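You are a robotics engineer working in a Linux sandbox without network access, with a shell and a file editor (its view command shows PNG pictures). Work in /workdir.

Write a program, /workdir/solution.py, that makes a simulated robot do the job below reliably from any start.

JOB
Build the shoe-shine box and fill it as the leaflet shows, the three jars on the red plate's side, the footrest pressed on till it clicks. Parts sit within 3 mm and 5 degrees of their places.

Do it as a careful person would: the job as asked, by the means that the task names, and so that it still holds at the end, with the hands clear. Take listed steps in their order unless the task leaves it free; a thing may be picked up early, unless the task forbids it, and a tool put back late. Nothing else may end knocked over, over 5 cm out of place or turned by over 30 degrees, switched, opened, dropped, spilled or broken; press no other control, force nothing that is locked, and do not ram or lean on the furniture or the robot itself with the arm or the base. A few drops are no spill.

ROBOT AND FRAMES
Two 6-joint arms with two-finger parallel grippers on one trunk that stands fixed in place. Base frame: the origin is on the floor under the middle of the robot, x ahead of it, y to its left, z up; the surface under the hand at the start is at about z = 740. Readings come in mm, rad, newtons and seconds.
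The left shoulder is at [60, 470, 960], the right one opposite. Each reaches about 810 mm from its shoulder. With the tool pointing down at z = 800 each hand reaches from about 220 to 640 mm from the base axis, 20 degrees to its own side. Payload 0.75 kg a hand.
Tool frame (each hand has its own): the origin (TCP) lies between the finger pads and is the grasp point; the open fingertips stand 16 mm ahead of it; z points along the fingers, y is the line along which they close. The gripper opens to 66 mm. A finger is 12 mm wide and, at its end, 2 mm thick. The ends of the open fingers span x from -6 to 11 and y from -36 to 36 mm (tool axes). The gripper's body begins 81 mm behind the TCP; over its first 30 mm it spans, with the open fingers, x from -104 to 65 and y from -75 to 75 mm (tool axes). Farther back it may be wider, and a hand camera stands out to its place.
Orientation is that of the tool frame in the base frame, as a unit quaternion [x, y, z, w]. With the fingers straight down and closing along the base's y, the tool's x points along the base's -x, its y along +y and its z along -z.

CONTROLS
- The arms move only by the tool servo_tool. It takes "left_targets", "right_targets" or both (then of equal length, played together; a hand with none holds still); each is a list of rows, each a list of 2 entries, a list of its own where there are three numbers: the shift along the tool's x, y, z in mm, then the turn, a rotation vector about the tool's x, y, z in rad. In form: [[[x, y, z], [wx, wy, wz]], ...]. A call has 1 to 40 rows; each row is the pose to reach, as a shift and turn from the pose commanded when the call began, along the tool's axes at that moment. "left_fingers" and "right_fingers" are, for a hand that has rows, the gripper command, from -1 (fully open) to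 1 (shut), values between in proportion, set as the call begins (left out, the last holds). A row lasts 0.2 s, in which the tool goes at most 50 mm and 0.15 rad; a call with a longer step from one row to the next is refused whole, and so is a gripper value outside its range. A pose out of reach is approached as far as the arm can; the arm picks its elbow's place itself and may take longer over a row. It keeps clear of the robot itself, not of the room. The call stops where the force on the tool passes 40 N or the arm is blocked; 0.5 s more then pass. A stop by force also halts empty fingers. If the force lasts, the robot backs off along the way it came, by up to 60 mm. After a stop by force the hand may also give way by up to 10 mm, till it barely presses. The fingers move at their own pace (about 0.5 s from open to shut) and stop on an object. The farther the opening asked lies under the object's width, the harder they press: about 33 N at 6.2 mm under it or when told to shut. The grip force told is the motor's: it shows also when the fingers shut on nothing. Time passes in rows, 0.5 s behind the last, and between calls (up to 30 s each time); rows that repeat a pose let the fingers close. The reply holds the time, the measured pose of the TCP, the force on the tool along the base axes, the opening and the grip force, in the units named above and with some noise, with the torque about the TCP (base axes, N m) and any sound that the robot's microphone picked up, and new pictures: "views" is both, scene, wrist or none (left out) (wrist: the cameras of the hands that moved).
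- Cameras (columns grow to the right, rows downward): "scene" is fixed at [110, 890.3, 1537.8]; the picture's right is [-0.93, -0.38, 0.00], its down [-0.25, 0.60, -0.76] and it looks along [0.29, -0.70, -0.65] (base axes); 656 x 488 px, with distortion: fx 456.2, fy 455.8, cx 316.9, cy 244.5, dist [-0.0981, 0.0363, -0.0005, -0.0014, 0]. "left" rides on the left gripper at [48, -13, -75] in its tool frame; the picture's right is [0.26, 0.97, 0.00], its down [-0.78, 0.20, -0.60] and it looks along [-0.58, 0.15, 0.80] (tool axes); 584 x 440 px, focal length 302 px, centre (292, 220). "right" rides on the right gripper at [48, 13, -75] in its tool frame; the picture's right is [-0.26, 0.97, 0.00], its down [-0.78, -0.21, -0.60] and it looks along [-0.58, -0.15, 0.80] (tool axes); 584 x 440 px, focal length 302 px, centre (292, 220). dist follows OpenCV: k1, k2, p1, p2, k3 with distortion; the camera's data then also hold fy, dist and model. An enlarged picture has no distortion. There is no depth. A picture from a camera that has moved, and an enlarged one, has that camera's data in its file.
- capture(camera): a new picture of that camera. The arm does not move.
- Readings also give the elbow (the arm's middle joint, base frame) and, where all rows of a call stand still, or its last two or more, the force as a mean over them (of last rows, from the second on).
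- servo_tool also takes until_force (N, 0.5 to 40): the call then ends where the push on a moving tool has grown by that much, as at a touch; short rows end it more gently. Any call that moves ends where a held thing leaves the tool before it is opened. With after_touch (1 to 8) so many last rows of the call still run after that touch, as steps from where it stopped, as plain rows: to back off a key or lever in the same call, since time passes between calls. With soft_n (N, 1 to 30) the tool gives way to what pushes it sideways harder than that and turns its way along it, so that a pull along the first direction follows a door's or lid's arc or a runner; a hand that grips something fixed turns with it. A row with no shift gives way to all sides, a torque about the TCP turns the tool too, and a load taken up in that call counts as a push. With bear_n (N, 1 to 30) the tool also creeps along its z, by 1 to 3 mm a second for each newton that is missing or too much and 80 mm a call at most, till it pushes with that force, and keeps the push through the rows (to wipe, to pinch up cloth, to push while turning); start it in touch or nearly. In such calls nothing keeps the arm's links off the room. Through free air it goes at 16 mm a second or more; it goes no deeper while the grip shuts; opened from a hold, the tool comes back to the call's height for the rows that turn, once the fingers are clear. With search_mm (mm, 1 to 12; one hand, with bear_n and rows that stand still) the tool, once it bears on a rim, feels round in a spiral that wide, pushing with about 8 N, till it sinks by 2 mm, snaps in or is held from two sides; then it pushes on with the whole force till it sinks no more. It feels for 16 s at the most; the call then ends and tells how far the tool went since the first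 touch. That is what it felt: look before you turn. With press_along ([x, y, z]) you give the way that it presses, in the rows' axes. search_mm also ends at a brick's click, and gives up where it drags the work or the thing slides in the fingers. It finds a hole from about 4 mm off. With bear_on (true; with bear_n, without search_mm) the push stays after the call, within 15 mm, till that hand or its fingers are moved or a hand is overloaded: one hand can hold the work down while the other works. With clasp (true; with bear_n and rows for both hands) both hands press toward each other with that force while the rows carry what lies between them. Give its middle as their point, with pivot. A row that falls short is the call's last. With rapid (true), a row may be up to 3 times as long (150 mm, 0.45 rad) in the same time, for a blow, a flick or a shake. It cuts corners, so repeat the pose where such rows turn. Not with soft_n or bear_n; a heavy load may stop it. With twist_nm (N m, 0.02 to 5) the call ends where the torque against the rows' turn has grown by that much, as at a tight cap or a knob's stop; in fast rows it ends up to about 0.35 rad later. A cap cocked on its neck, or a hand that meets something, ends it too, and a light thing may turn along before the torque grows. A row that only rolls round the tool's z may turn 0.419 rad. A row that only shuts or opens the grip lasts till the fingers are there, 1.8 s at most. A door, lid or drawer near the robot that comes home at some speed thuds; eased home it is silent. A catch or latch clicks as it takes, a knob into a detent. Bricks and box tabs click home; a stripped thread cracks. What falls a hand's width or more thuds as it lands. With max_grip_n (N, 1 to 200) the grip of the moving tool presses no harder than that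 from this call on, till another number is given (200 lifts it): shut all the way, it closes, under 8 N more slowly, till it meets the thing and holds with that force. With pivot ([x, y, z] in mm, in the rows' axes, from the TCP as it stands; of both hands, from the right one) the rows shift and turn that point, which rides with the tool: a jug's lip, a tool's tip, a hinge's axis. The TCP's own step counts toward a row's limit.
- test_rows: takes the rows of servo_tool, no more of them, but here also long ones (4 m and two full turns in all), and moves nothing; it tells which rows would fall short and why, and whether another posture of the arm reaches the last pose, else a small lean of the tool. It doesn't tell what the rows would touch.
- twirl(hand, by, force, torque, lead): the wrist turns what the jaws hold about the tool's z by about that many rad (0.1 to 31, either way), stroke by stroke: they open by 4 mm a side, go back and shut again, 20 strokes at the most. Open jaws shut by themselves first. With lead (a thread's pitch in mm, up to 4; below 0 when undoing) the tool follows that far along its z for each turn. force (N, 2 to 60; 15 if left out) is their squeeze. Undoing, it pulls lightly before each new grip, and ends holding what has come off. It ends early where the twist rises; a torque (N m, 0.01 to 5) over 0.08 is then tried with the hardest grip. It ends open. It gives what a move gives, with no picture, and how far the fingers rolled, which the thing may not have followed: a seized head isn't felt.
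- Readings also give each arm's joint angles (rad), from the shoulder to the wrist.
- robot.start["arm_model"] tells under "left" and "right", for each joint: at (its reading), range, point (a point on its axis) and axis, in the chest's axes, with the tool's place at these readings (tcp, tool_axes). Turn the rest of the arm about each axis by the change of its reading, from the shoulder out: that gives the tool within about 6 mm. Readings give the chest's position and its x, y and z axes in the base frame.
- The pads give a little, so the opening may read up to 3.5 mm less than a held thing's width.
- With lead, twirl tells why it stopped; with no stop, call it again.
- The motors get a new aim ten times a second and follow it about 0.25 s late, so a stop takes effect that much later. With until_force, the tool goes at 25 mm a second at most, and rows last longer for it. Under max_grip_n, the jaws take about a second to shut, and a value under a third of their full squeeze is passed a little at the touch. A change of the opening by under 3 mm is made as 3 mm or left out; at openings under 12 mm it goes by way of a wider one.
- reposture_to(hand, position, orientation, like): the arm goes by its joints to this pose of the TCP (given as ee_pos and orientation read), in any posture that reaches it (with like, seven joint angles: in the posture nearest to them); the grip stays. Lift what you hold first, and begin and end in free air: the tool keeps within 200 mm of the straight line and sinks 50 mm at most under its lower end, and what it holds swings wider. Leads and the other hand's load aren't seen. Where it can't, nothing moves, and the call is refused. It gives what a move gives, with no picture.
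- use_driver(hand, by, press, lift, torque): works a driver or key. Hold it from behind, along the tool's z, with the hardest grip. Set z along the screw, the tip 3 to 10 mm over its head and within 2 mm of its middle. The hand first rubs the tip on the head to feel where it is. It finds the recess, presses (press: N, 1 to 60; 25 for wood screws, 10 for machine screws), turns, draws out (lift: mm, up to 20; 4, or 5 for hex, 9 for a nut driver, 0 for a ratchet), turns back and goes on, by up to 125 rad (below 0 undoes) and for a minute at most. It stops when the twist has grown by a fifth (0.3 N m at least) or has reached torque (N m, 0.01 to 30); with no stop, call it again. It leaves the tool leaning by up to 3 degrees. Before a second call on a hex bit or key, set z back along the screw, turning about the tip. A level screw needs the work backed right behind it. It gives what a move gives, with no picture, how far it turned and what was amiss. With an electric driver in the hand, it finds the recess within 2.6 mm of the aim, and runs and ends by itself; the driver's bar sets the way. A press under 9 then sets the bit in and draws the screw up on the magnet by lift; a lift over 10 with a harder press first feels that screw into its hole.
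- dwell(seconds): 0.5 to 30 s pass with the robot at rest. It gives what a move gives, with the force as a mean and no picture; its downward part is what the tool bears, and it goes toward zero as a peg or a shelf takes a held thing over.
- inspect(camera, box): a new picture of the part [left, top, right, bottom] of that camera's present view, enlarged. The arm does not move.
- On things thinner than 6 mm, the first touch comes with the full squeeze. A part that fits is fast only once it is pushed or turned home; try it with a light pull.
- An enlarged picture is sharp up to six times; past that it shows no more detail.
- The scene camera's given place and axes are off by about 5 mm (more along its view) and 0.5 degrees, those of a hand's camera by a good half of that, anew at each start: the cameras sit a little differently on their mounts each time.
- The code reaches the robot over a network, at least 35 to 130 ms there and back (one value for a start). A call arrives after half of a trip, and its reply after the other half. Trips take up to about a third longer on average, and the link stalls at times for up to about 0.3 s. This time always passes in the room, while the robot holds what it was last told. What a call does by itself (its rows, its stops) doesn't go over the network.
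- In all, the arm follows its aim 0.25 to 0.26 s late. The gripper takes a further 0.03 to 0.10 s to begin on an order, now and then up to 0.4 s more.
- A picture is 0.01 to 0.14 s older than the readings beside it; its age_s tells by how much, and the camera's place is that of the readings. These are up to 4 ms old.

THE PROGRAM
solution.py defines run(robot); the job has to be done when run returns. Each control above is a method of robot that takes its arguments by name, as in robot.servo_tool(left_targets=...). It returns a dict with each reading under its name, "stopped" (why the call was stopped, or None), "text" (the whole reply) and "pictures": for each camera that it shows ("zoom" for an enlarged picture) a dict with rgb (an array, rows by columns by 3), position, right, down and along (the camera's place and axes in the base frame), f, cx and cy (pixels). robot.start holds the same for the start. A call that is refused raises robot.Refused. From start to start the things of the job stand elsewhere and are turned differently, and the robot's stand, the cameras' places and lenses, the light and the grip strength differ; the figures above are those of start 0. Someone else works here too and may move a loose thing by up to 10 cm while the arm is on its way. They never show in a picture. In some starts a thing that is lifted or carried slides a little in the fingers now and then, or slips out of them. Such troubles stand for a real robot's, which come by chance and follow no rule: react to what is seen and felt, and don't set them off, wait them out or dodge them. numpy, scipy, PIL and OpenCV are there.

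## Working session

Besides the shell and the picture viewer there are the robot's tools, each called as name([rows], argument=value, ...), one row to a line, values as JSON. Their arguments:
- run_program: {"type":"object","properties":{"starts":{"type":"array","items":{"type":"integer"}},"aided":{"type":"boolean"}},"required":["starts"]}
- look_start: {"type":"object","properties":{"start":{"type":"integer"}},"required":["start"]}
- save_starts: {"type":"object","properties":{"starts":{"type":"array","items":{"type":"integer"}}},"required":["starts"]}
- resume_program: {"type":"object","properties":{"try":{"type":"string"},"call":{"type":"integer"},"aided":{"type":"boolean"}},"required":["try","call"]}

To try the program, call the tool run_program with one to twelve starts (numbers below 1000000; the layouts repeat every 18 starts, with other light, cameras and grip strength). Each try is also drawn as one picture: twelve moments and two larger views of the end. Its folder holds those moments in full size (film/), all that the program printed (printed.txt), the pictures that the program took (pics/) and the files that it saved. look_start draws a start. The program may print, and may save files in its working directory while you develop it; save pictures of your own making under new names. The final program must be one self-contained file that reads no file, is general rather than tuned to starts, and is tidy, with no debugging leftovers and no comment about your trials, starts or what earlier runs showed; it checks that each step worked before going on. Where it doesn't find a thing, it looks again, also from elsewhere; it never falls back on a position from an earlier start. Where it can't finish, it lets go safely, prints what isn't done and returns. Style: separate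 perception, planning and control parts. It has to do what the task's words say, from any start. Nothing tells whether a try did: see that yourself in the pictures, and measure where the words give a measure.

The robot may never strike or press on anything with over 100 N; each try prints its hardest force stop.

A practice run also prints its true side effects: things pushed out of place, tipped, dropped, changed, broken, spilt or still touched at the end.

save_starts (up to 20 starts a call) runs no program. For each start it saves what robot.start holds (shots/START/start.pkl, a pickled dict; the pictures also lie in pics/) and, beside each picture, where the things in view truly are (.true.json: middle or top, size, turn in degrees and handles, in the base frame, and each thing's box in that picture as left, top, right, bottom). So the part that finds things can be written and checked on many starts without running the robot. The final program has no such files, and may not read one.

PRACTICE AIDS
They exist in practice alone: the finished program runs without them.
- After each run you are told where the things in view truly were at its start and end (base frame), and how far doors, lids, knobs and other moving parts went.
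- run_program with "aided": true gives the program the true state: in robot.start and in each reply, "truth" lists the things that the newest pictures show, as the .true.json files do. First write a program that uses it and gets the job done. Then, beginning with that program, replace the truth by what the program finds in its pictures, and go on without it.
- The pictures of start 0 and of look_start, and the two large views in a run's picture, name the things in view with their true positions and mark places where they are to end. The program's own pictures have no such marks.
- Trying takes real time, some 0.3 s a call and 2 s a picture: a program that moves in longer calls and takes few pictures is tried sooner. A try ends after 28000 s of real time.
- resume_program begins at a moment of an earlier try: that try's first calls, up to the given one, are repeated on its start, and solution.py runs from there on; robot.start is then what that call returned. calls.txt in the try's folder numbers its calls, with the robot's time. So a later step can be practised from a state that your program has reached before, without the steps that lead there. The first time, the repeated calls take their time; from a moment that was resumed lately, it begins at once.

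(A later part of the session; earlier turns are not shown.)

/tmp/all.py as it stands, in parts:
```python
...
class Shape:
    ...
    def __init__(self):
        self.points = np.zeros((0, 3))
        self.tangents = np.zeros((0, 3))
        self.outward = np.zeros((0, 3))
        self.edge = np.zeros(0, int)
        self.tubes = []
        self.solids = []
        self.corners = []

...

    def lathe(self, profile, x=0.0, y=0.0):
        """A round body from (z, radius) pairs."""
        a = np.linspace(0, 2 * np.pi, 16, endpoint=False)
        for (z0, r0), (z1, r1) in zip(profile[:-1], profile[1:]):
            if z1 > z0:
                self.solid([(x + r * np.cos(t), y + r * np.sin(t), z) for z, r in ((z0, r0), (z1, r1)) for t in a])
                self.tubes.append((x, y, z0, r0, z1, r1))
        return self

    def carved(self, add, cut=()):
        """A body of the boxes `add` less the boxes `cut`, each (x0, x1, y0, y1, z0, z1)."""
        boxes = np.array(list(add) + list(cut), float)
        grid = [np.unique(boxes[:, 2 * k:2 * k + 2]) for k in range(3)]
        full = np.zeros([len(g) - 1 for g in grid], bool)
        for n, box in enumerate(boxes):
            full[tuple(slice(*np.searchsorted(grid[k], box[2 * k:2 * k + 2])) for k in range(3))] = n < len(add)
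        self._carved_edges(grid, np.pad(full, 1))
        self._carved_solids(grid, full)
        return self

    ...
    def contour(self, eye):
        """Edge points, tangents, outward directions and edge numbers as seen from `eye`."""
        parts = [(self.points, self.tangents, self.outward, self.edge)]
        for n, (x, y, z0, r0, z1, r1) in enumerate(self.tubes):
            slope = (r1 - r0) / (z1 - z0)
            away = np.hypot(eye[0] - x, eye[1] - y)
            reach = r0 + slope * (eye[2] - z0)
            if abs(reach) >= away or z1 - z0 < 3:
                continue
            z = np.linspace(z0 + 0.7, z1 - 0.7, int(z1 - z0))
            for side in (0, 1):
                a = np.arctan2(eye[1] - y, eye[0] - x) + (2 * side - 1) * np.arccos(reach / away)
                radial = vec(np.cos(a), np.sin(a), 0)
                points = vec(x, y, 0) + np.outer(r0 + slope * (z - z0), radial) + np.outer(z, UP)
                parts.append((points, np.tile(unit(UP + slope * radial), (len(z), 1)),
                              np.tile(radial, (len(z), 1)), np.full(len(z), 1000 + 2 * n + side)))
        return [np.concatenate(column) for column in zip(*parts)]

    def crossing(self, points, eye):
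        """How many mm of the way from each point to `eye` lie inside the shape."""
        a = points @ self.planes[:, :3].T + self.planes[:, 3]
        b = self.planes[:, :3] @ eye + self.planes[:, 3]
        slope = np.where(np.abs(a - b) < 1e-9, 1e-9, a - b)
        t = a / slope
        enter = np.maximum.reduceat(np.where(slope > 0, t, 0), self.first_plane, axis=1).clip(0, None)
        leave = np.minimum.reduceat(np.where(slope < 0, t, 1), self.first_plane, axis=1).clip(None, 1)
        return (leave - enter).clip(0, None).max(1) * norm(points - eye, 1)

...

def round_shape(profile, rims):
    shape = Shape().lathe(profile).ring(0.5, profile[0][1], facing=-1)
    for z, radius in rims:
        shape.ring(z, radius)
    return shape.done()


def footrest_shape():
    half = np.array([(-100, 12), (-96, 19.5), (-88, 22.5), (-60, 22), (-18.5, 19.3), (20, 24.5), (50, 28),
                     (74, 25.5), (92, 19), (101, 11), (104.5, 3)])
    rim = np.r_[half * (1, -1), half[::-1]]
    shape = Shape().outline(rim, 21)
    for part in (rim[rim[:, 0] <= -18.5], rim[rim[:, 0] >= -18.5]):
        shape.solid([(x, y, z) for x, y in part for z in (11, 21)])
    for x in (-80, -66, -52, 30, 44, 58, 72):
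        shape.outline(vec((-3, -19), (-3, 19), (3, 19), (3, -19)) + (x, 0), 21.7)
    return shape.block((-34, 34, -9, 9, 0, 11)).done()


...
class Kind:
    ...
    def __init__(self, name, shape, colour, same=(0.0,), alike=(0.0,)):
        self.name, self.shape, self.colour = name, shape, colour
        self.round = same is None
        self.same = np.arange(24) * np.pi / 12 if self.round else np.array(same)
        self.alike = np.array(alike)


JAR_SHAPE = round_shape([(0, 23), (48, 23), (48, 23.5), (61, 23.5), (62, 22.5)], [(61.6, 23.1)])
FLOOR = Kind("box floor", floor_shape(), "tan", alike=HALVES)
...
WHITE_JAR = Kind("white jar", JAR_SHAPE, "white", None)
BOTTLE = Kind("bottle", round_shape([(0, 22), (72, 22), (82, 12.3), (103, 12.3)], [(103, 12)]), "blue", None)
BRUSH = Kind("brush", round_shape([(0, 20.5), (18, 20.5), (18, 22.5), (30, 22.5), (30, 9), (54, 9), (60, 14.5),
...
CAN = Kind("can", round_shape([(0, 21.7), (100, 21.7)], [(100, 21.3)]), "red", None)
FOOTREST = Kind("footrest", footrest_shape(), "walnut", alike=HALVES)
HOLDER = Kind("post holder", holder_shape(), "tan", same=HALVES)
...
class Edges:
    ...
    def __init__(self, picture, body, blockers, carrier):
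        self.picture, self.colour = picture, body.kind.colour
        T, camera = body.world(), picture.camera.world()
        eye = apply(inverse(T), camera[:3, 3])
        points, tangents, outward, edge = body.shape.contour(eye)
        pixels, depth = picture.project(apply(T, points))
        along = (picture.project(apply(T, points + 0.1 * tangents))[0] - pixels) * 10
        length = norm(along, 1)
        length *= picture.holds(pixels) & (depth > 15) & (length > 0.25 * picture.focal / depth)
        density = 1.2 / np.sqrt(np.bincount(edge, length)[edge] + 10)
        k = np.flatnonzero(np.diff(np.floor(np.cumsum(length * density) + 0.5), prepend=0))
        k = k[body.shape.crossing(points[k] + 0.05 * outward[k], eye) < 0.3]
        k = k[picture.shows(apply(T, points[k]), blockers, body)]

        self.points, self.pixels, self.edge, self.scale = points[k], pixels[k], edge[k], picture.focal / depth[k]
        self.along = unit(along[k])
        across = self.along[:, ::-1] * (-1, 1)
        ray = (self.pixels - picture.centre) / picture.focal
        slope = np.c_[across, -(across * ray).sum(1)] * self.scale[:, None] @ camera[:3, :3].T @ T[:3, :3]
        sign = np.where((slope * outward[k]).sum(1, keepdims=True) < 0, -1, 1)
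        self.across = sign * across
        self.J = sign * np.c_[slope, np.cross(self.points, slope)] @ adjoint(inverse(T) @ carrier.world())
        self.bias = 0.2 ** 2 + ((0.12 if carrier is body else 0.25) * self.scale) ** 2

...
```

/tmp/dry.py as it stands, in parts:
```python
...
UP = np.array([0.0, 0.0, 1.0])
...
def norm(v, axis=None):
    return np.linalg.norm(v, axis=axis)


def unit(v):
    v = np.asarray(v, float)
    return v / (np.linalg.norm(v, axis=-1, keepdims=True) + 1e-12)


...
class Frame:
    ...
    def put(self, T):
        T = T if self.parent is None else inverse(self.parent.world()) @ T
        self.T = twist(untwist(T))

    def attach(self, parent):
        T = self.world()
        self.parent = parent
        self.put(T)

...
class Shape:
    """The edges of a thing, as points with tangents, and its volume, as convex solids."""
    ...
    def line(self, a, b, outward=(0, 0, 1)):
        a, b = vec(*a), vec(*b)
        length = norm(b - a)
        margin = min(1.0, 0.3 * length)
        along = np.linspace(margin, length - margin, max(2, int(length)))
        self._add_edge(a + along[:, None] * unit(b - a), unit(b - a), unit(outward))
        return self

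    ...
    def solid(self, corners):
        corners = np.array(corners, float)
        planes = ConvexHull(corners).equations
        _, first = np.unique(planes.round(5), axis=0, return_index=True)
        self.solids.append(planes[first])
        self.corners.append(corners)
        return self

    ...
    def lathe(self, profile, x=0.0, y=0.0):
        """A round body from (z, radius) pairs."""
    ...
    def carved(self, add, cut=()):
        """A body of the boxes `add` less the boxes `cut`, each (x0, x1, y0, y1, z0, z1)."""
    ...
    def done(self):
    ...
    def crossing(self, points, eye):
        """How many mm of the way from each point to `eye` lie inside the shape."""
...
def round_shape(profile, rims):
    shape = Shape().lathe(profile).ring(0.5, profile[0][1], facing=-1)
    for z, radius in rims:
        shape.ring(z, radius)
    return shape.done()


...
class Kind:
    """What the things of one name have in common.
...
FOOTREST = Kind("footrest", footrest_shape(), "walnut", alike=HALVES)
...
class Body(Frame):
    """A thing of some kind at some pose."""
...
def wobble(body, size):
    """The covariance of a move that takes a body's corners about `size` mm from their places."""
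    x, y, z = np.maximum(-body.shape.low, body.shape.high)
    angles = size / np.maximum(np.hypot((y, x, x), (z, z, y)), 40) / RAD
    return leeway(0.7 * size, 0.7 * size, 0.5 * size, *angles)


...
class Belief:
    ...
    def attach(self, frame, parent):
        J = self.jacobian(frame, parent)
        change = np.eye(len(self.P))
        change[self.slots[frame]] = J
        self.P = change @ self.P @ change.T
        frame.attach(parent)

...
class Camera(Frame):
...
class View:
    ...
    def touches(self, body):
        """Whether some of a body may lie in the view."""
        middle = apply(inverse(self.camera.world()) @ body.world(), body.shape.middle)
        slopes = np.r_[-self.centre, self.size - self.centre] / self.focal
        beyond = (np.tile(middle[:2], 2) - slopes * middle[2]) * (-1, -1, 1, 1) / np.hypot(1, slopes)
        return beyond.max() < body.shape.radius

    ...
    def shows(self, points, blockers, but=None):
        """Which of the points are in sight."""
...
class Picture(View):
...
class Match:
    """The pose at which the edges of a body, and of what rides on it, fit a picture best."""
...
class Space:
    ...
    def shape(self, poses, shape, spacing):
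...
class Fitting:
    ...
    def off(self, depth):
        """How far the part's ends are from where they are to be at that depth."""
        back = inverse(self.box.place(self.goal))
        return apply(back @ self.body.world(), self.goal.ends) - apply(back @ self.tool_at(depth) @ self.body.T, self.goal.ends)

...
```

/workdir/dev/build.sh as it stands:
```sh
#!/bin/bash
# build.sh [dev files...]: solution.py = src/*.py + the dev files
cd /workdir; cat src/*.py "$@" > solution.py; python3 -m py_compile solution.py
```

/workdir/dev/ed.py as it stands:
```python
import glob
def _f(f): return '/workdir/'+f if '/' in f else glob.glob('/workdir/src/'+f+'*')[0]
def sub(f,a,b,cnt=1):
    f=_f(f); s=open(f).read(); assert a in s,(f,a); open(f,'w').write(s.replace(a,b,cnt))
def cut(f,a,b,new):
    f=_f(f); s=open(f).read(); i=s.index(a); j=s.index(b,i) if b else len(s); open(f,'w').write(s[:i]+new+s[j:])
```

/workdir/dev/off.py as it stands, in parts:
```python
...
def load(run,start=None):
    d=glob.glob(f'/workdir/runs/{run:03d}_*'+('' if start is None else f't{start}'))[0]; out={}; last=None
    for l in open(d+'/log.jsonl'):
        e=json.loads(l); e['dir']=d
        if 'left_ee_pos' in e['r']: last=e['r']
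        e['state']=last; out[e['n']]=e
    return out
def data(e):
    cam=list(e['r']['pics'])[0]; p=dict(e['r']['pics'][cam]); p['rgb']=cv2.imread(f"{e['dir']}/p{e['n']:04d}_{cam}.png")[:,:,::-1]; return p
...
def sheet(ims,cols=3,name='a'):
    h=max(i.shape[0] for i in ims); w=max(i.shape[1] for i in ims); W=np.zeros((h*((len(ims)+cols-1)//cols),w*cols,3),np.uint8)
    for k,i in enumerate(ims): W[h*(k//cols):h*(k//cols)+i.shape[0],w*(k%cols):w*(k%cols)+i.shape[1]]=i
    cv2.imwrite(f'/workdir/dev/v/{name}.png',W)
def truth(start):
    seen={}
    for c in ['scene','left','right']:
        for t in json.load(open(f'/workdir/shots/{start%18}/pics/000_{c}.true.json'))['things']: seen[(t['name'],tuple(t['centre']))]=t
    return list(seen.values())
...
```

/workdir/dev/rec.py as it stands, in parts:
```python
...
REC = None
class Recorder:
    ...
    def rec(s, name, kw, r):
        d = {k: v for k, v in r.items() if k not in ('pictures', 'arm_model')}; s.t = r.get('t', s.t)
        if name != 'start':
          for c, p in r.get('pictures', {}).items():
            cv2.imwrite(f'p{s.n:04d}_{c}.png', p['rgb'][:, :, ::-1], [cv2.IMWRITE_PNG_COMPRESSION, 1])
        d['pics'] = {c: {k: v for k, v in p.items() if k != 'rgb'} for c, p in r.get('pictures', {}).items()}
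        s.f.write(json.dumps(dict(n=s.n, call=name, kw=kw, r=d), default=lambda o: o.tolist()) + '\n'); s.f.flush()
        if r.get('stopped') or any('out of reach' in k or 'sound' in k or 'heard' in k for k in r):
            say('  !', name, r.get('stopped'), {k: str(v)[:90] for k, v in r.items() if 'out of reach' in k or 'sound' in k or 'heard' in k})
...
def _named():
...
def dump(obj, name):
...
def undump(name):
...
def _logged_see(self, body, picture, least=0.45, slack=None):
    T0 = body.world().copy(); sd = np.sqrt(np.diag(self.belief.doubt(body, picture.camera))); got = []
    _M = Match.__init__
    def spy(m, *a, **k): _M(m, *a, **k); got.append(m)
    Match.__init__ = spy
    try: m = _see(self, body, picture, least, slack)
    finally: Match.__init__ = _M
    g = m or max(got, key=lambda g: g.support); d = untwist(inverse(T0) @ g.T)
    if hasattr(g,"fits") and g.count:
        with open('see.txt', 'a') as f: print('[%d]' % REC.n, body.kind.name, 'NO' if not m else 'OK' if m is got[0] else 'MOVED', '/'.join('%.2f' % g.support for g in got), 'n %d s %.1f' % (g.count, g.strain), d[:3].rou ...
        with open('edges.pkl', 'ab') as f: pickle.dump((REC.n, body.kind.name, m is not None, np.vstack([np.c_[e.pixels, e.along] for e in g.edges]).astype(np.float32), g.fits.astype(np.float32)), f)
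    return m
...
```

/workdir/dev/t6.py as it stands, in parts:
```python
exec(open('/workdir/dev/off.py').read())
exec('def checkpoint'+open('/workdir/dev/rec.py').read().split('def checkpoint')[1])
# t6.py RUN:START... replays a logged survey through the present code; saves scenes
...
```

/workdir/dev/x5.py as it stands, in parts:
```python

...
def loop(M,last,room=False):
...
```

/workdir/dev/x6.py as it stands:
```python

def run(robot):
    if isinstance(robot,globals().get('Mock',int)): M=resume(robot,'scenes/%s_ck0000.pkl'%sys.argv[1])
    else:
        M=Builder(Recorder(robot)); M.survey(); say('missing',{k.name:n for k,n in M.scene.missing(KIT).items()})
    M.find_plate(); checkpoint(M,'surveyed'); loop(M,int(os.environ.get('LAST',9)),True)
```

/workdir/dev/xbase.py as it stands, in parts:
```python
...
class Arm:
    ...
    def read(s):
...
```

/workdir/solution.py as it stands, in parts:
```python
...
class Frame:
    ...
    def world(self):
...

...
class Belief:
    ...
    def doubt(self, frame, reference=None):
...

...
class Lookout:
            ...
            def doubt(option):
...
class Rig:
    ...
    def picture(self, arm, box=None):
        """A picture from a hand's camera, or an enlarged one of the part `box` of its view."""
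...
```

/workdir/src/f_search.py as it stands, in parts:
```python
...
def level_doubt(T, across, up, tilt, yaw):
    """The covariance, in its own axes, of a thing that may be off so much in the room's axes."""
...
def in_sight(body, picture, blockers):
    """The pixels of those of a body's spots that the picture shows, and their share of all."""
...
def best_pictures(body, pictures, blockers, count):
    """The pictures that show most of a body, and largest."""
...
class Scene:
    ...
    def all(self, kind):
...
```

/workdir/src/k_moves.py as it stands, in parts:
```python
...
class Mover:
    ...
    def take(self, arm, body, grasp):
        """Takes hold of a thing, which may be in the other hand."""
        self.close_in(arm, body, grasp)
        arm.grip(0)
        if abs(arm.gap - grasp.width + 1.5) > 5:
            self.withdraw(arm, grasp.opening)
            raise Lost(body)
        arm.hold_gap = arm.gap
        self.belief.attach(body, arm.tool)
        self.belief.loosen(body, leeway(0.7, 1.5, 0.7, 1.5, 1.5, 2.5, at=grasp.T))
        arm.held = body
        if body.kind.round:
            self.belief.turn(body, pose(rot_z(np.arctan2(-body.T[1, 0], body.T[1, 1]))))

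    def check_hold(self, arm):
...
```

View /workdir/dev/v/a.png

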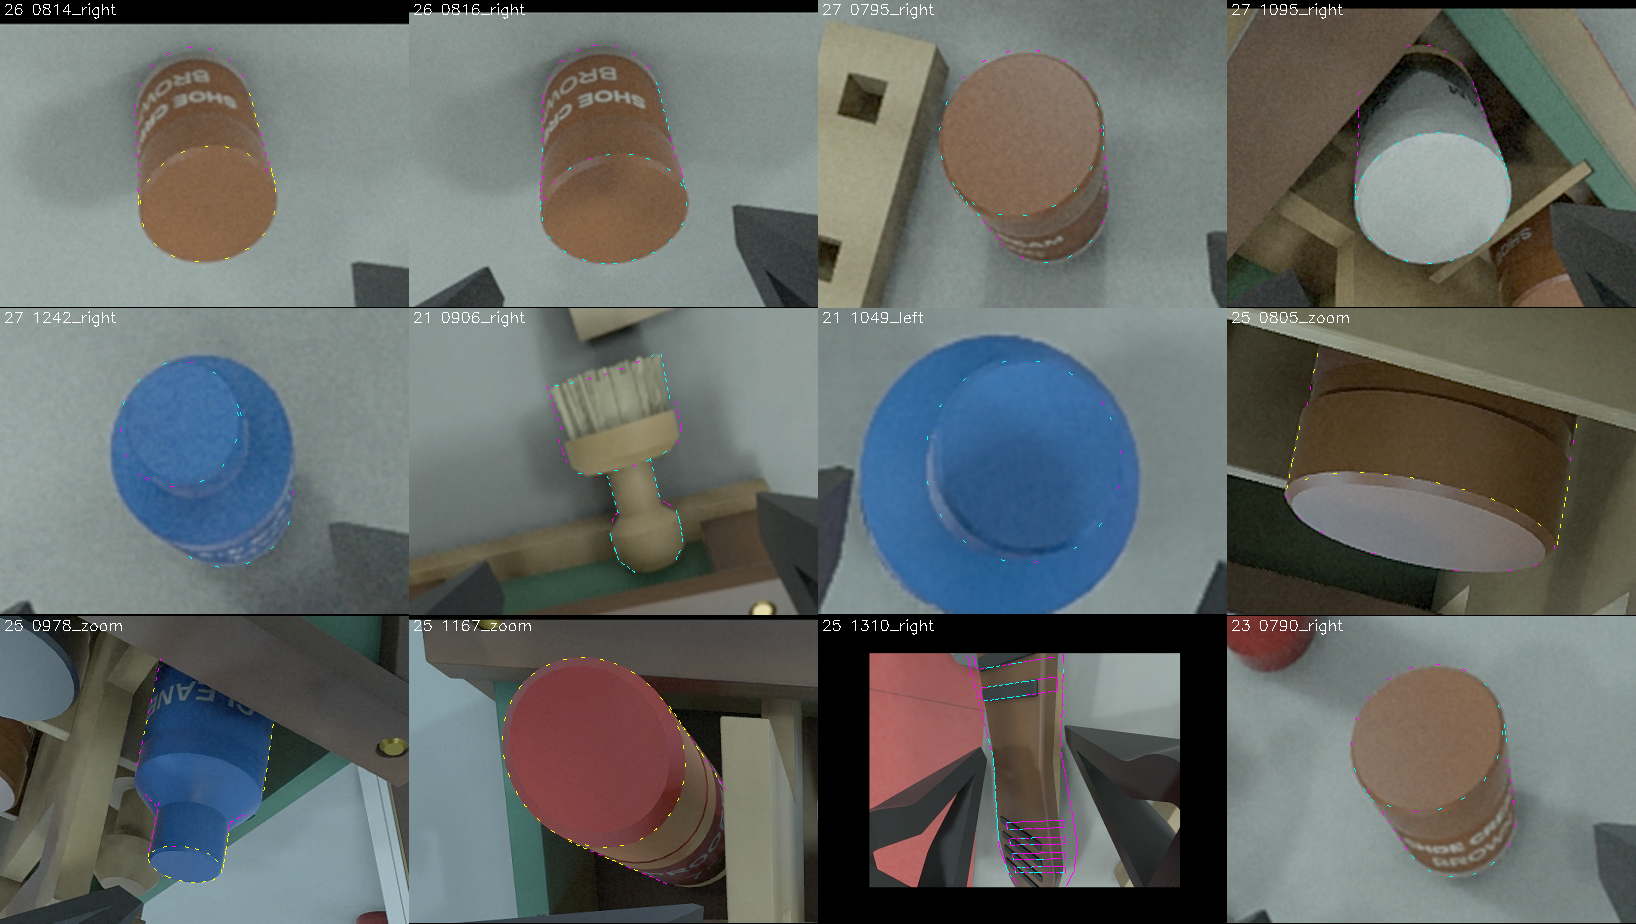

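```bash
cd /workdir; python3 - <<'E'
exec(open('/workdir/dev/ed.py').read())
sub('dev/rec.py',"""    T0 = body.world().copy();""","""    if not isinstance(picture.camera.parent, type(None)):
        with open('cases.pkl', 'ab') as f: pickle.dump(dict(n=REC.n, kind=body.kind.name, me=self.things.index(body) if body in self.things else -1, cam=picture.camera.world(), grey=picture.grey, doubt=self.belief.doubt(body, picture.camera), slack=slack, held=body.parent is not None and body.parent is not self.floor, things=[(b.kind.name, b.world(), b.parent is self.floor) for b in self.things], screens=[(_named()[id(b.kind)], b.world()) for b in picture.screens]), f)
    T0 = body.world().copy();""")
sub('dev/rec.py',"dict(n=s.n, call=name,","dict(n=s.n, wall=time.time(), cpu=time.process_time(), call=name,")
E
cat > dev/replay.py <<'E'
# replay.py DIR CK [SOLUTION]: runs the code of that time against the logged replies; writes cases.pkl into DIR
import sys,os,json,shutil
d,ck=os.path.abspath(sys.argv[1]),sys.argv[2]; src=open(sys.argv[3] if len(sys.argv)>3 else '/workdir/solution.py').read()
exec(compile(src,'solution.py','exec')); L=[json.loads(l) for l in open(d+'/log.jsonl')]; L={e['n']:e for e in L}; _write=cv2.imwrite; cv2.imwrite=lambda *a:None
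class Replay:
    class Refused(Exception): pass
    start={}; n=int(ck)
    def __getattr__(s,name):
        def f(**kw):
            s.n+=1
            if s.n not in L: raise SystemExit
            e=L[s.n]; assert e['call']==name,(s.n,name,e['call']); r=dict(e['r']); r['pictures']={c:dict(p,rgb=cv2.imread(f'{d}/p{s.n:04d}_{c}.png')[:,:,::-1].copy()) for c,p in r.pop('pics').items()}; return r
        return f
w='/tmp/replay_'+os.path.basename(d); shutil.rmtree(w,ignore_errors=True); os.makedirs(w); os.chdir(w); Recorder(Replay(),int(ck))
try: loop(undump(d+'/ck%04d.pkl'%int(ck)),9)
finally: shutil.copy('cases.pkl',d); print(d,REC.n)
E
dev/build.sh dev/rec.py dev/x5.py dev/x6.py; cp solution.py runs/sol026.py; ls runs/026_start2{1,7,0}/ck* | sed 's/.*ck//' | tr '\n' ' '; export OMP_NUM_THREADS=1 OPENBLAS_NUM_THREADS=1
(python3 dev/replay.py runs/026_start25 763 | tail -1; python3 dev/replay.py runs/026_start20 336 | tail -1; python3 dev/replay.py runs/026_start26 684 | tail -1;python3 dev/replay.py runs/026_start21 $(ls runs/026_start21/ck* | sed 's/.*ck0*//;s/.pkl//' | sed -n 15p) | tail -1 ) & python3 dev/replay.py runs/026_start27 $(ls runs/026_start27/ck* | sed 's/.*ck0*//;s/.pkl//' | sed -n 14p) | tail -1; wait
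```

```text
0051.pkl 0095.pkl 0143.pkl 0228.pkl 0292.pkl 0336.pkl 0376.pkl 0051.pkl 0083.pkl 0133.pkl 0201.pkl 0274.pkl 0323.pkl 0399.pkl 0444.pkl 0487.pkl 0536.pkl 0578.pkl 0629.pkl 0662.pkl 0695.pkl 0733.pkl 0818.pkl 0869.pkl 1203.pkl 0051.pkl 0089.pkl 0123.pkl 0203.pkl 0266.pkl 0311.pkl 0376.pkl 0414.pkl 0467.pkl 0599.pkl 0648.pkl 0699.pkl 0731.pkl 0791.pkl 0896.pkl 1038.pkl 1171.pkl 1237.pkl 1389.pkl /workdir/runs/026_start25 1379
/workdir/runs/026_start20 376
/workdir/runs/026_start27 1389
/workdir/runs/026_start26 853
Still running in the background as job /tmp/bash_jobs.1000/48474541a392 (pid 7108).
```

```bash
cd /workdir; cat >> dev/off.py <<'E'
def cases(pattern,kinds=None):
    for d in sorted(glob.glob('/workdir/runs/'+pattern)):
        if not os.path.exists(d+'/cases.pkl'): continue
        f=open(d+'/cases.pkl','rb'); L={}
        for l in open(d+'/log.jsonl'):
            if '"pics": {"' in l: e=json.loads(l); e['dir']=d; L[e['n']]=e
        while 1:
            try: c=pickle.load(f)
            except EOFError: break
            if c['n'] in L and c['me']>=0 and (kinds is None or any(k in c['kind'] for k in kinds)): c['e']=L[c['n']]; c['id']='%s:%d'%(d.split('start')[-1],c['n']); c['zoom']=c['e']['call']=='inspect'; yield c
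def setup(c):
    K={v.name:v for v in globals().values() if isinstance(v,Kind)}; cam=Camera(c['cam'],None); cam.grey=c['grey']
    pic=Picture(data(c['e']),cam,[Body(eval(k),T) for k,T in c['screens']]); pic.grey=c['grey']; things=[Body(K[k],T) for k,T,_ in c['things']]
    for b,t in zip(things,c['things']):
        if t[2]: b.attach(things[0])
    return pic,things[c['me']],things
def crop(pic,m,k=330,text='',marks=True):
    px=np.vstack([e.pixels for e in m.edges]); c=(px.min(0)+px.max(0))/2; s=k/(np.ptp(px,axis=0).max()*1.25+10); A=np.array([[s,0,k/2-s*c[0]],[0,s,k/2-s*c[1]]])
    im=cv2.warpAffine((255*(pic.smooth.clip(0,255)/255.)**.65).astype(np.uint8)[:,:,::-1],A,(k,k),flags=cv2.INTER_CUBIC)
    for u,t,w in zip(px,np.vstack([e.along for e in m.edges]),m.fits if marks else []):
        p,q=[tuple(((A@np.r_[u+g*1.5/s*t,1])*16).round().astype(int)) for g in(-1,1)]; cv2.line(im,p,q,(0,255,255) if w>.3 else (255,0,255),1,cv2.LINE_8,4)
    cv2.putText(im,text,(3,14),0,.45,(255,255,255)); return im
E
cat > /tmp/q.py <<'E'
exec(open('/workdir/dev/off.py').read())
print({t['name']:t['size'] for s in (0,1,2,3) for t in truth(s)})
ims=[]
for kind in ('brown jar','black jar','white jar','bottle','can','brush'):
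    out=[]
    for c in cases('026_start2[57]',[kind]):
        if not c['zoom']: continue
        pic,b,things=setup(c); m=Match(b,pic,c['doubt'],things)
        if m.count>20: out.append((in_sight(b,pic,things)[1]*(1-abs(unit(c['cam'][:3,3]-b.world()[:3,3])@b.world()[:3,2])),c['id'],pic,m))
    out.sort(key=lambda o:-o[0]); ims+=[crop(p,m,420,i+' %.2f'%m.support) for _,i,p,m in out[:3:2]]
sheet(ims,4)
E
python3 /tmp/q.py
```

```text
{'box floor': [290.0, 197.0, 20.0], 'long green panel': [233.0, 10.0, 46.0], 'short green panel': [139.0, 10.0, 46.0], 'slotted divider': [153.0, 6.0, 46.0], 'brown rail': [28.0, 190.0, 12.0], 'handle board': [247.0, 10.0, 135.0], 'corner post': [28.0, 28.0, 70.0], 'black cream jar': [47.0, 47.0, 62.0], 'brown cream jar': [47.0, 47.0, 62.0], 'white cream jar': [47.0, 47.0, 62.0]}
```

View /workdir/dev/v/a.png

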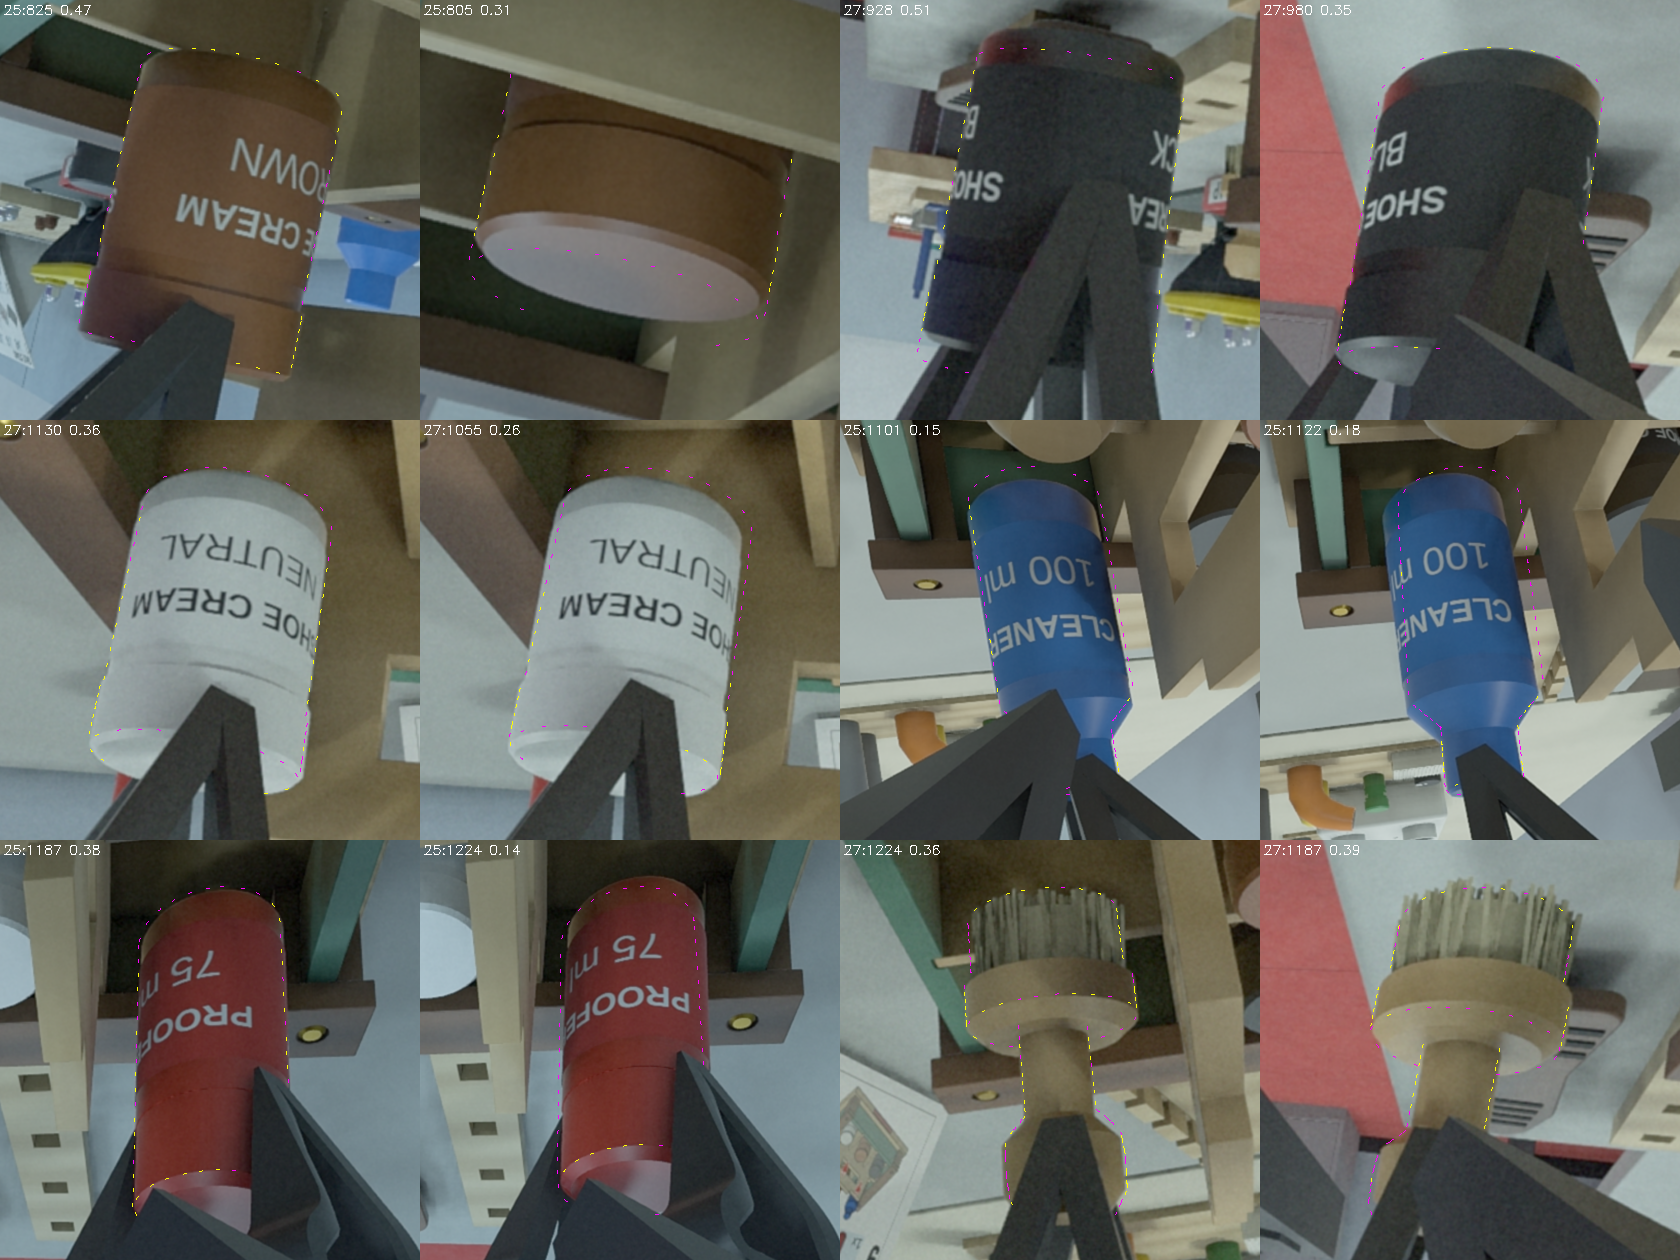

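```bash
cd /workdir; python3 - <<'E' || exit
exec(open('/workdir/dev/ed.py').read())
cut('a_','    def lathe(self','    def carved(self','''    def lathe(self, profile):
        """A body that is round about z, from (z, radius) pairs that run from its foot to its top."""
        a = np.linspace(0, 2 * np.pi, 16, endpoint=False)
        for (z0, r0), (z1, r1) in zip(profile[:-1], profile[1:]):
            if z1 > z0:
                self.solid([(r * np.cos(t), r * np.sin(t), z) for z, r in ((z0, r0), (z1, r1)) for t in a])
        self.profile = np.array([(profile[0][0], 0), *profile, (profile[-1][0], 0)], float)
        return self

''')
sub('a_','self.tubes = []','self.profile = None')
cut('a_','        for n, (x, y, z0, r0, z1, r1) in enumerate(self.tubes)','    def crossing(','''        if self.profile is not None:
            for n, (z, r, a, along, outward) in enumerate(self._silhouette(eye)):
                radial = np.c_[np.cos(a), np.sin(a), 0 * a]
                axes = np.stack([np.broadcast_to(UP, radial.shape), radial, np.cross(UP, radial)], 2)
                parts.append((np.outer(z, UP) + r[:, None] * radial, axes @ along, axes @ outward, np.full(len(z), 1000 + n)))
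        return [np.concatenate(column) for column in zip(*parts)]

    def _silhouette(self, eye):
        """Runs of the round body's outline: heights, radii and angles, then the tangent and the
        outward direction, each as (up, out, round)."""
        away, bearing = np.hypot(eye[0], eye[1]) + 1e-6, np.arctan2(eye[1], eye[0])
        steps = np.diff(self.profile, axis=0)
        normals = unit(steps[:, ::-1] * (-1, 1))
        level = (normals * self.profile[:-1]).sum(1) - normals[:, 0] * eye[2]
        limits = np.arccos(np.clip(level / (normals[:, 1] * away + 1e-9), -1, 1))
        for k, side in itertools.product(range(len(steps)), (-1, 1)):
            if 0 < limits[k] < np.pi and norm(steps[k]) > 3:
                z, r = (self.profile[k] + np.outer(np.arange(0.7, norm(steps[k]) - 0.5), unit(steps[k]))).T
                yield z, r, np.full(len(z), bearing + side * limits[k]), np.r_[unit(steps[k]), 0], np.r_[normals[k], 0]
            if k and steps[k - 1] @ normals[k] > 0:
                z, r = self.profile[k]
                low, high = sorted(limits[k - 1:k + 1])
                a = bearing + side * np.arange(low + 0.5 / r, high, 1 / r)
                yield np.full(len(a), z), np.full(len(a), r), a, UP, np.r_[unit(normals[k - 1] + normals[k]), 0]

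''')
cut('c_','def round_shape','def footrest_shape','''def round_shape(*profile):
    return Shape().lathe(profile).done()


''')
cut('c_','JAR_SHAPE = ','FLOOR = ','''JAR_SHAPE = round_shape((0, 20.5), (1.5, 22.3), (47, 22.3), (47, 23.5), (60.5, 23.5), (62, 22))
''')
cut('c_','BOTTLE = ','FOOTREST = ','''BOTTLE = Kind("bottle", round_shape((0, 19.5), (2, 21.5), (72, 21.5), (82, 12), (102, 12), (103, 11)), "blue", None)
BRUSH = Kind("brush", round_shape((0, 20.5), (18, 20.5), (18, 22.5), (27, 22.5), (30, 20), (30, 9), (54, 9), (60, 14.5),
                                  (74, 14.5), (82, 9.5)), "tan", None)
CAN = Kind("can", round_shape((0, 19.5), (1.5, 21), (98, 21), (100, 19)), "red", None)
''')
E
cat > dev/fitround.py <<'E'
exec(open('/workdir/dev/off.py').read())
name=sys.argv[1]; kinds=[v for v in list(globals().values()) if isinstance(v,Kind) and name in v.name]; kinds=list(dict.fromkeys(kinds))
build,p0={'jar':(lambda p:((0,p[0]),(p[1],p[2]),(p[3],p[2]),(p[3],23.5),(p[4],23.5),(62,p[5])),[20.5,1.5,22.3,47,60.5,22]),
 'bottle':(lambda p:((0,p[0]),(p[1],p[2]),(p[3],p[2]),(p[4],p[5]),(p[6]-p[7],p[5]),(p[6],p[5]-p[7])),[19.5,2,21.5,72,82,12,103,1]),
 'can':(lambda p:((0,p[0]),(p[1],p[2]),(p[3]-p[4],p[6]),(p[3],p[5])),[19.5,1.5,21,100,2,19,21]),
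 'brush':(lambda p:((0,p[0]),(p[1],p[0]),(p[1],p[2]),(p[3],p[2]),(p[4],p[5]),(p[4],p[6]),(p[7],p[6]),(p[8],p[9]),(p[10],p[9]),(p[11],p[12])),[20.5,18,22.5,27,30,20,9,54,60,14.5,74,82,9.5])}[name]
C=list(cases('026*',[name])); rng=np.random.default_rng(0); rng.shuffle(C); D=[]; cnt={}
for c in C:
    key=(c['zoom'],c['held'])
    if cnt.get(key,0)>={(1,1):12,(1,0):6,(0,0):14,(0,1):3}[key]: continue
    pic,b,things=setup(c); loose=c['doubt']+(wobble(b,3) if c['held'] else level_doubt(b.world(),3,.4,.3,3)); m=Match(b,pic,loose,things)
    if m.count>25 and m.support>.33: b.put(m.T); cnt[key]=cnt.get(key,0)+1; D.append((pic,b,[t for t in things if pic.touches(t)],wobble(b,.8) if c['held'] else level_doubt(b.world(),.8,.25,.15,1),c['id']))
def score(p,move=False):
    sh=round_shape(*build(p)); out=[]
    for pic,b,things,doubt,_ in D:
        b.shape=sh; m=Match(b,pic,doubt,things); out.append(m.support)
        if move: b.put(m.T)
    return np.mean(out) if not move else out
p=np.array(p0,float); print(cnt,score(p))
for step in (1,.6,.4,.25):
    for k in range(len(p)):
        e=np.eye(len(p))[k]*step; s=[score(p+g*e) if (p+g*e).min()>.1 else 0 for g in (-1,0,1)]; cur=s[0]-2*s[1]+s[2]
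        p+=e*(np.clip((s[0]-s[2])/2/cur,-1,1) if cur<0 else np.argmax(s)-1)
    s=score(p,True); print(name,p.round(1),np.mean(s).round(3),np.sort(s)[:5].round(2),flush=True)
ims=[crop(pic,Match(b,pic,doubt,things),200,i) for pic,b,things,doubt,i in D]; sheet(ims[:18],9,name)
E
export OMP_NUM_THREADS=1 OPENBLAS_NUM_THREADS=1; (python3 dev/fitround.py jar; python3 dev/fitround.py bottle) > /tmp/a1 2>&1 & (python3 dev/fitround.py brush; python3 dev/fitround.py can) > /tmp/a2 2>&1; wait; cat /tmp/a1 /tmp/a2
```

```text
{(True, True): 12, (False, False): 14, (False, True): 3, (True, False): 6} 0.5242722268193346
jar [20.3  2.  22.3 46.9 60.3 21.9] 0.529 [0.33 0.35 0.35 0.37 0.37]
jar [20.7  1.7 22.6 46.8 60.2 21.8] 0.532 [0.34 0.35 0.35 0.38 0.39]
jar [21.1  1.3 22.6 46.8 60.2 21.8] 0.536 [0.32 0.35 0.35 0.39 0.4 ]
jar [21.2  1.5 22.6 46.8 60.2 22. ] 0.545 [0.32 0.34 0.36 0.37 0.4 ]
{(True, True): 12, (False, False): 14, (False, True): 3, (True, False): 3} 0.5376358820065982
bottle [ 19.5   2.   21.7  73.   83.   11.7 103.1   1.5] 0.587 [0.32 0.38 0.38 0.39 0.4 ]
bottle [ 20.1   2.6  21.8  73.   83.6  11.7 103.4   0.9] 0.606 [0.36 0.4  0.41 0.42 0.42]
bottle [ 20.2   2.2  21.7  73.4  83.9  11.7 103.8   0.9] 0.608 [0.3  0.37 0.42 0.42 0.42]
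bottle [ 20.3   2.2  21.7  73.2  84.1  11.7 103.5   1.2] 0.62 [0.33 0.4  0.41 0.44 0.46]
{(False, False): 9, (False, True): 3, (True, True): 12, (True, False): 2} 0.5306538799409015
brush [19.8 18.  22.5 28.  29.9 21.   9.  55.  59.9 14.6 73.4 81.1  8.5] 0.563 [0.38 0.43 0.45 0.46 0.47]
brush [19.4 18.6 22.5 27.9 29.6 21.2  8.9 55.1 60.5 14.7 73.3 80.9  8.1] 0.594 [0.33 0.47 0.5  0.5  0.51]
brush [19.3 18.9 22.6 28.2 29.5 20.8  8.9 55.1 60.7 14.7 73.1 80.9  8.1] 0.612 [0.37 0.47 0.51 0.51 0.52]
brush [19.5 19.  22.6 28.2 29.8 20.8  8.9 55.1 60.8 14.8 73.  80.8  8.1] 0.626 [0.38 0.47 0.5  0.54 0.54]
{(False, False): 12, (True, True): 12, (False, True): 3, (True, False): 6} 0.5383687451896354
can [ 19.2   1.6  22.  101.    2.2  19.1  20.9] 0.553 [0.34 0.36 0.37 0.38 0.41]
can [ 18.8   2.2  22.1 101.6   2.2  19.1  20.9] 0.574 [0.36 0.36 0.37 0.4  0.44]
can [ 18.7   2.6  22.1 102.    2.   19.5  21. ] 0.587 [0.36 0.37 0.38 0.43 0.46]
can [ 18.5   2.3  22.1 101.8   1.9  19.6  21. ] 0.595 [0.36 0.37 0.38 0.44 0.49]
```

```bash
cd /workdir; python3 -c "
import cv2,numpy as np
cv2.imwrite('dev/v/a.png',np.vstack([cv2.imread('dev/v/%s.png'%n) for n in ('jar','bottle','can')]))"
```

```text
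(no output)
```

View /workdir/dev/v/a.png

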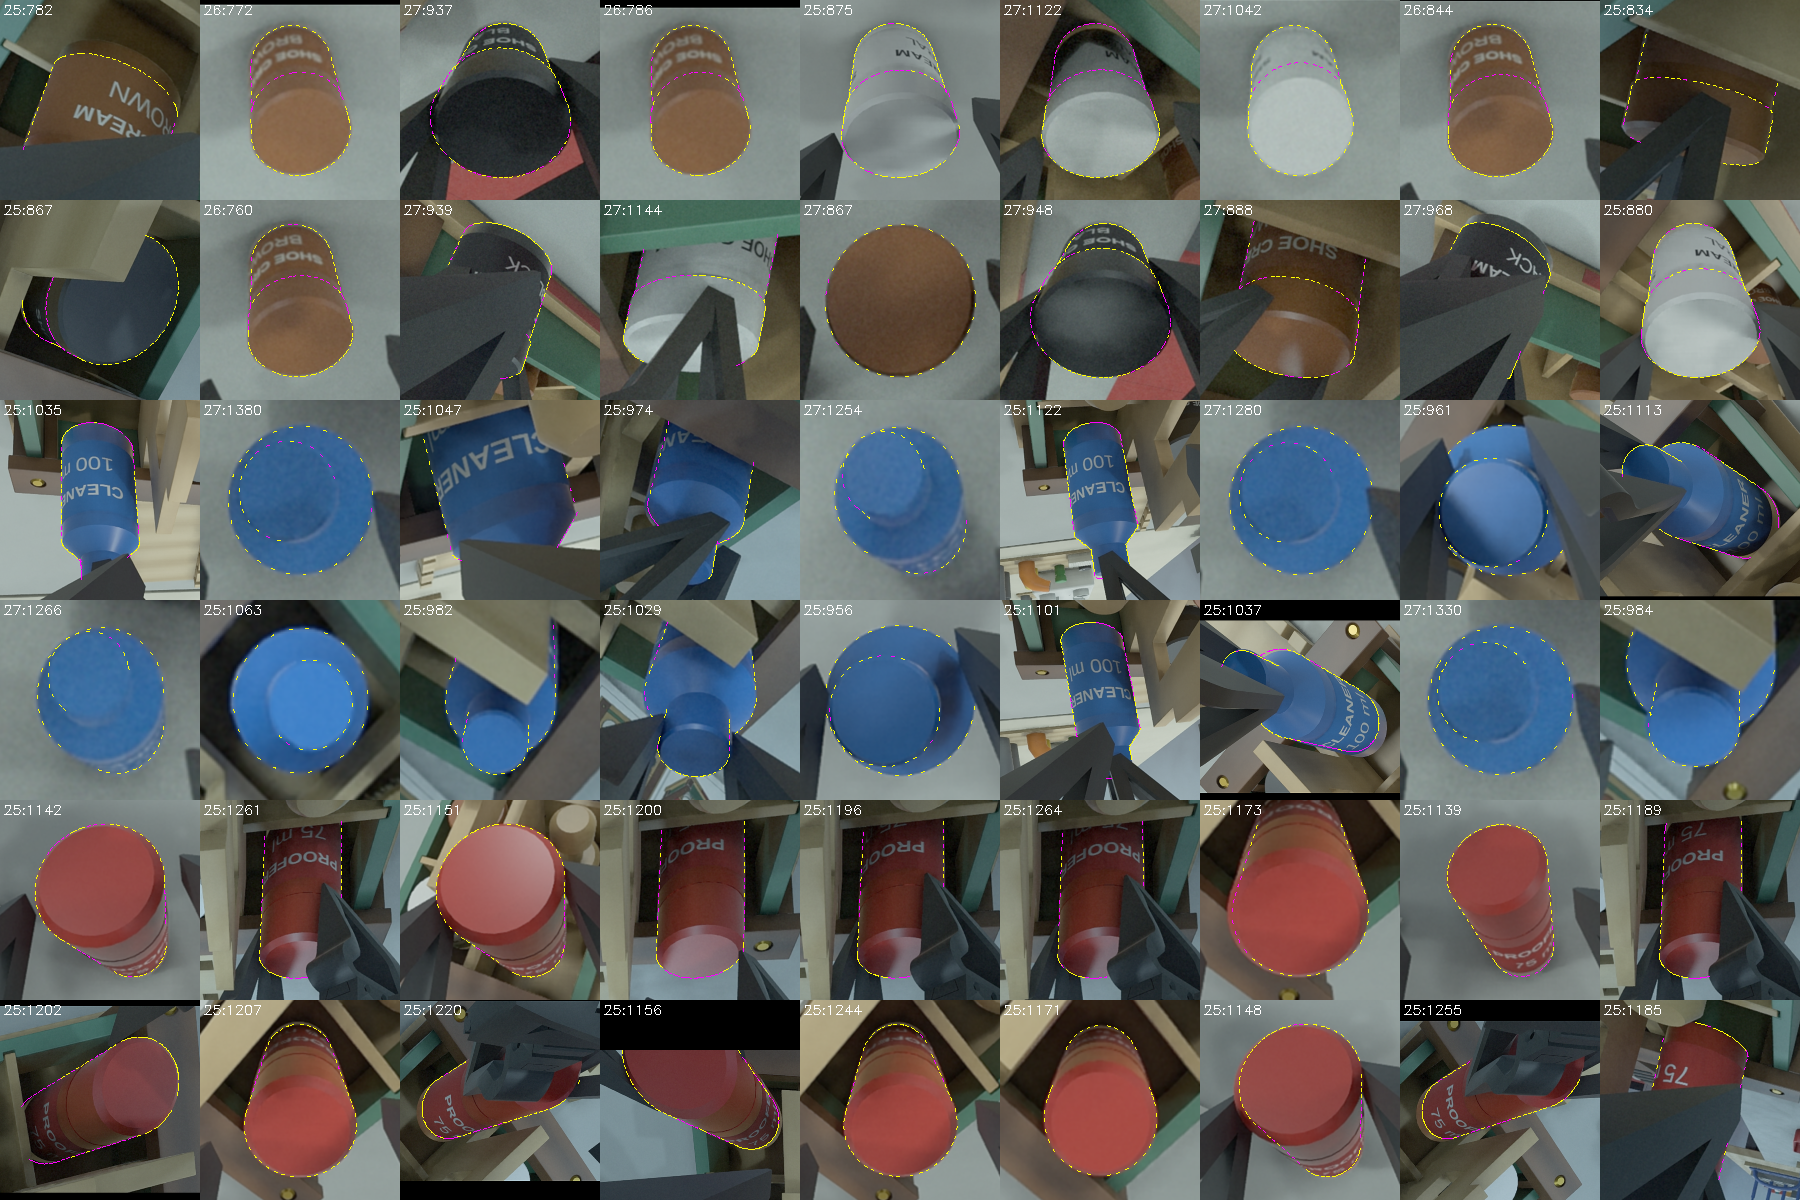

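```bash
cd /workdir; python3 - <<'E' || exit
exec(open('/workdir/dev/ed.py').read())
cut('c_','JAR_SHAPE = ','FLOOR = ','''JAR_SHAPE = round_shape((0, 21), (1.5, 22.5), (46.8, 22.5), (46.8, 23.5), (60.3, 23.5), (62, 22))
''')
cut('c_','BOTTLE = ','FOOTREST = ','''BOTTLE = Kind("bottle", round_shape((0, 20), (2, 21.8), (73.2, 21.8), (84, 11.8), (102.5, 11.8), (103.7, 10.6)), "blue", None)
BRUSH = Kind("brush", round_shape((0, 19.5), (19, 19.5), (19, 22.6), (28.2, 22.6), (30, 20.8), (30, 8.9), (55, 8.9),
                                  (60.8, 14.8), (73, 14.8), (80.8, 8.1)), "tan", None)
CAN = Kind("can", round_shape((0, 19), (2.3, 22), (66, 22), (72, 21), (100, 21), (102, 19.5)), "red", None)
''')
sub('c_','''        self.alike = np.array(alike)
''','''        self.alike = np.array(alike)
        self.roughness = 0.3 if self.round else 0.12
''')
sub('e_','''        k = k[picture.shows(''','''        if body.kind.round:
            k = k[body.shape.crossing(points[k] + 0.3 * outward[k], 2 * points[k] - eye) < 0.3]
        k = k[picture.shows(''')
sub('e_','''self.bias = 0.2 ** 2 + ((0.12 if carrier is body else 0.25) * self.scale) ** 2''','''self.bias = 0.2 ** 2 + ((body.kind.roughness + 0.13 * (carrier is not body)) * self.scale) ** 2''')
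sub('a_','''        """How many mm of the way from each point to `eye` lie inside the shape."""''','''        """How many mm of the way from each point to `eye` (one, or one for each) lie inside the shape."""''')
sub('a_','b = self.planes[:, :3] @ eye + self.planes[:, 3]','b = eye @ self.planes[:, :3].T + self.planes[:, 3]')
sub('dev/fitround.py',"((0,p[0]),(p[1],p[2]),(p[3]-p[4],p[6]),(p[3],p[5])),[19.5,1.5,21,100,2,19,21])","((0,p[0]),(p[1],p[2]),(p[7]*3,p[2]),(p[7]*3+4,p[6]),(p[3]-p[4],p[6]),(p[3],p[5])),[19,2.3,22,102,2,19.5,21,22])")
E
cat > /tmp/q.py <<'E'
exec(open('/workdir/dev/off.py').read())
ims=[]
for c in cases('026_start25',['foot']):
    pic,b,things=setup(c); m=Match(b,pic,c['doubt'],things)
    if m.count>20 and c['n']<1283: ims.append(crop(pic,m,560,c['id']+' %.2f'%m.support))
ims=ims[:3]
for s in (22,23,25):
    M,P=undump('/tmp/survey_%d.pkl'%s); b=M.scene.all(FOOTREST)[0]; b.shape=FOOTREST.shape; p=best_pictures(b,P,M.scene.things,1)[0]; m=Match(b,p,wobble(b,1),M.scene.things); ims.append(crop(p,m,560,'%d %.2f'%(s,m.support)))
sheet(ims,3)
E
export OMP_NUM_THREADS=1 OPENBLAS_NUM_THREADS=1; python3 dev/fitround.py can & python3 /tmp/q.py; wait; grep -A14 "pick footrest" runs/026_start25/say.txt | head -12 | cut -c1-200
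```

```text
{(False, False): 12, (True, True): 12, (False, True): 3, (True, False): 6} 0.6294347276647749
can [ 18.    3.3  21.8 103.    2.1  19.2  20.9  22.3] 0.627 [0.43 0.45 0.46 0.46 0.48]
can [ 18.6   3.5  21.8 103.6   1.8  19.2  20.9  22.9] 0.637 [0.41 0.44 0.45 0.47 0.48]
can [ 18.6   3.9  21.8 104.    1.9  19.   20.9  23.2] 0.641 [0.41 0.43 0.44 0.45 0.5 ]
can [ 18.9   4.   21.8 103.8   1.9  19.1  21.   23.4] 0.648 [0.41 0.44 0.45 0.47 0.48]
[1270] pick footrest right [-14.34   0.    23.3   -0.    -2.88  -0.  ]
[1282]   ! servo_tool stopped in row 9 (right hand): the held thing left the tool; the commanded pose is now the measured one {}
[1283] SETBACK the footrest is not where it was
[1292] calibrate left False 0 0.45
[1292] calibrate left False 1 0.45
[1292] calibrate left False 2 0.45
[1292] calibrate left False 3 0.45
[1292] calibrate left True 0 0.45
[1292] calibrate left True 1 0.45
[1292] calibrate left True 2 0.45
[1292] calibrate left True 3 0.45
[1302] calibrate right False 0 0.61
```

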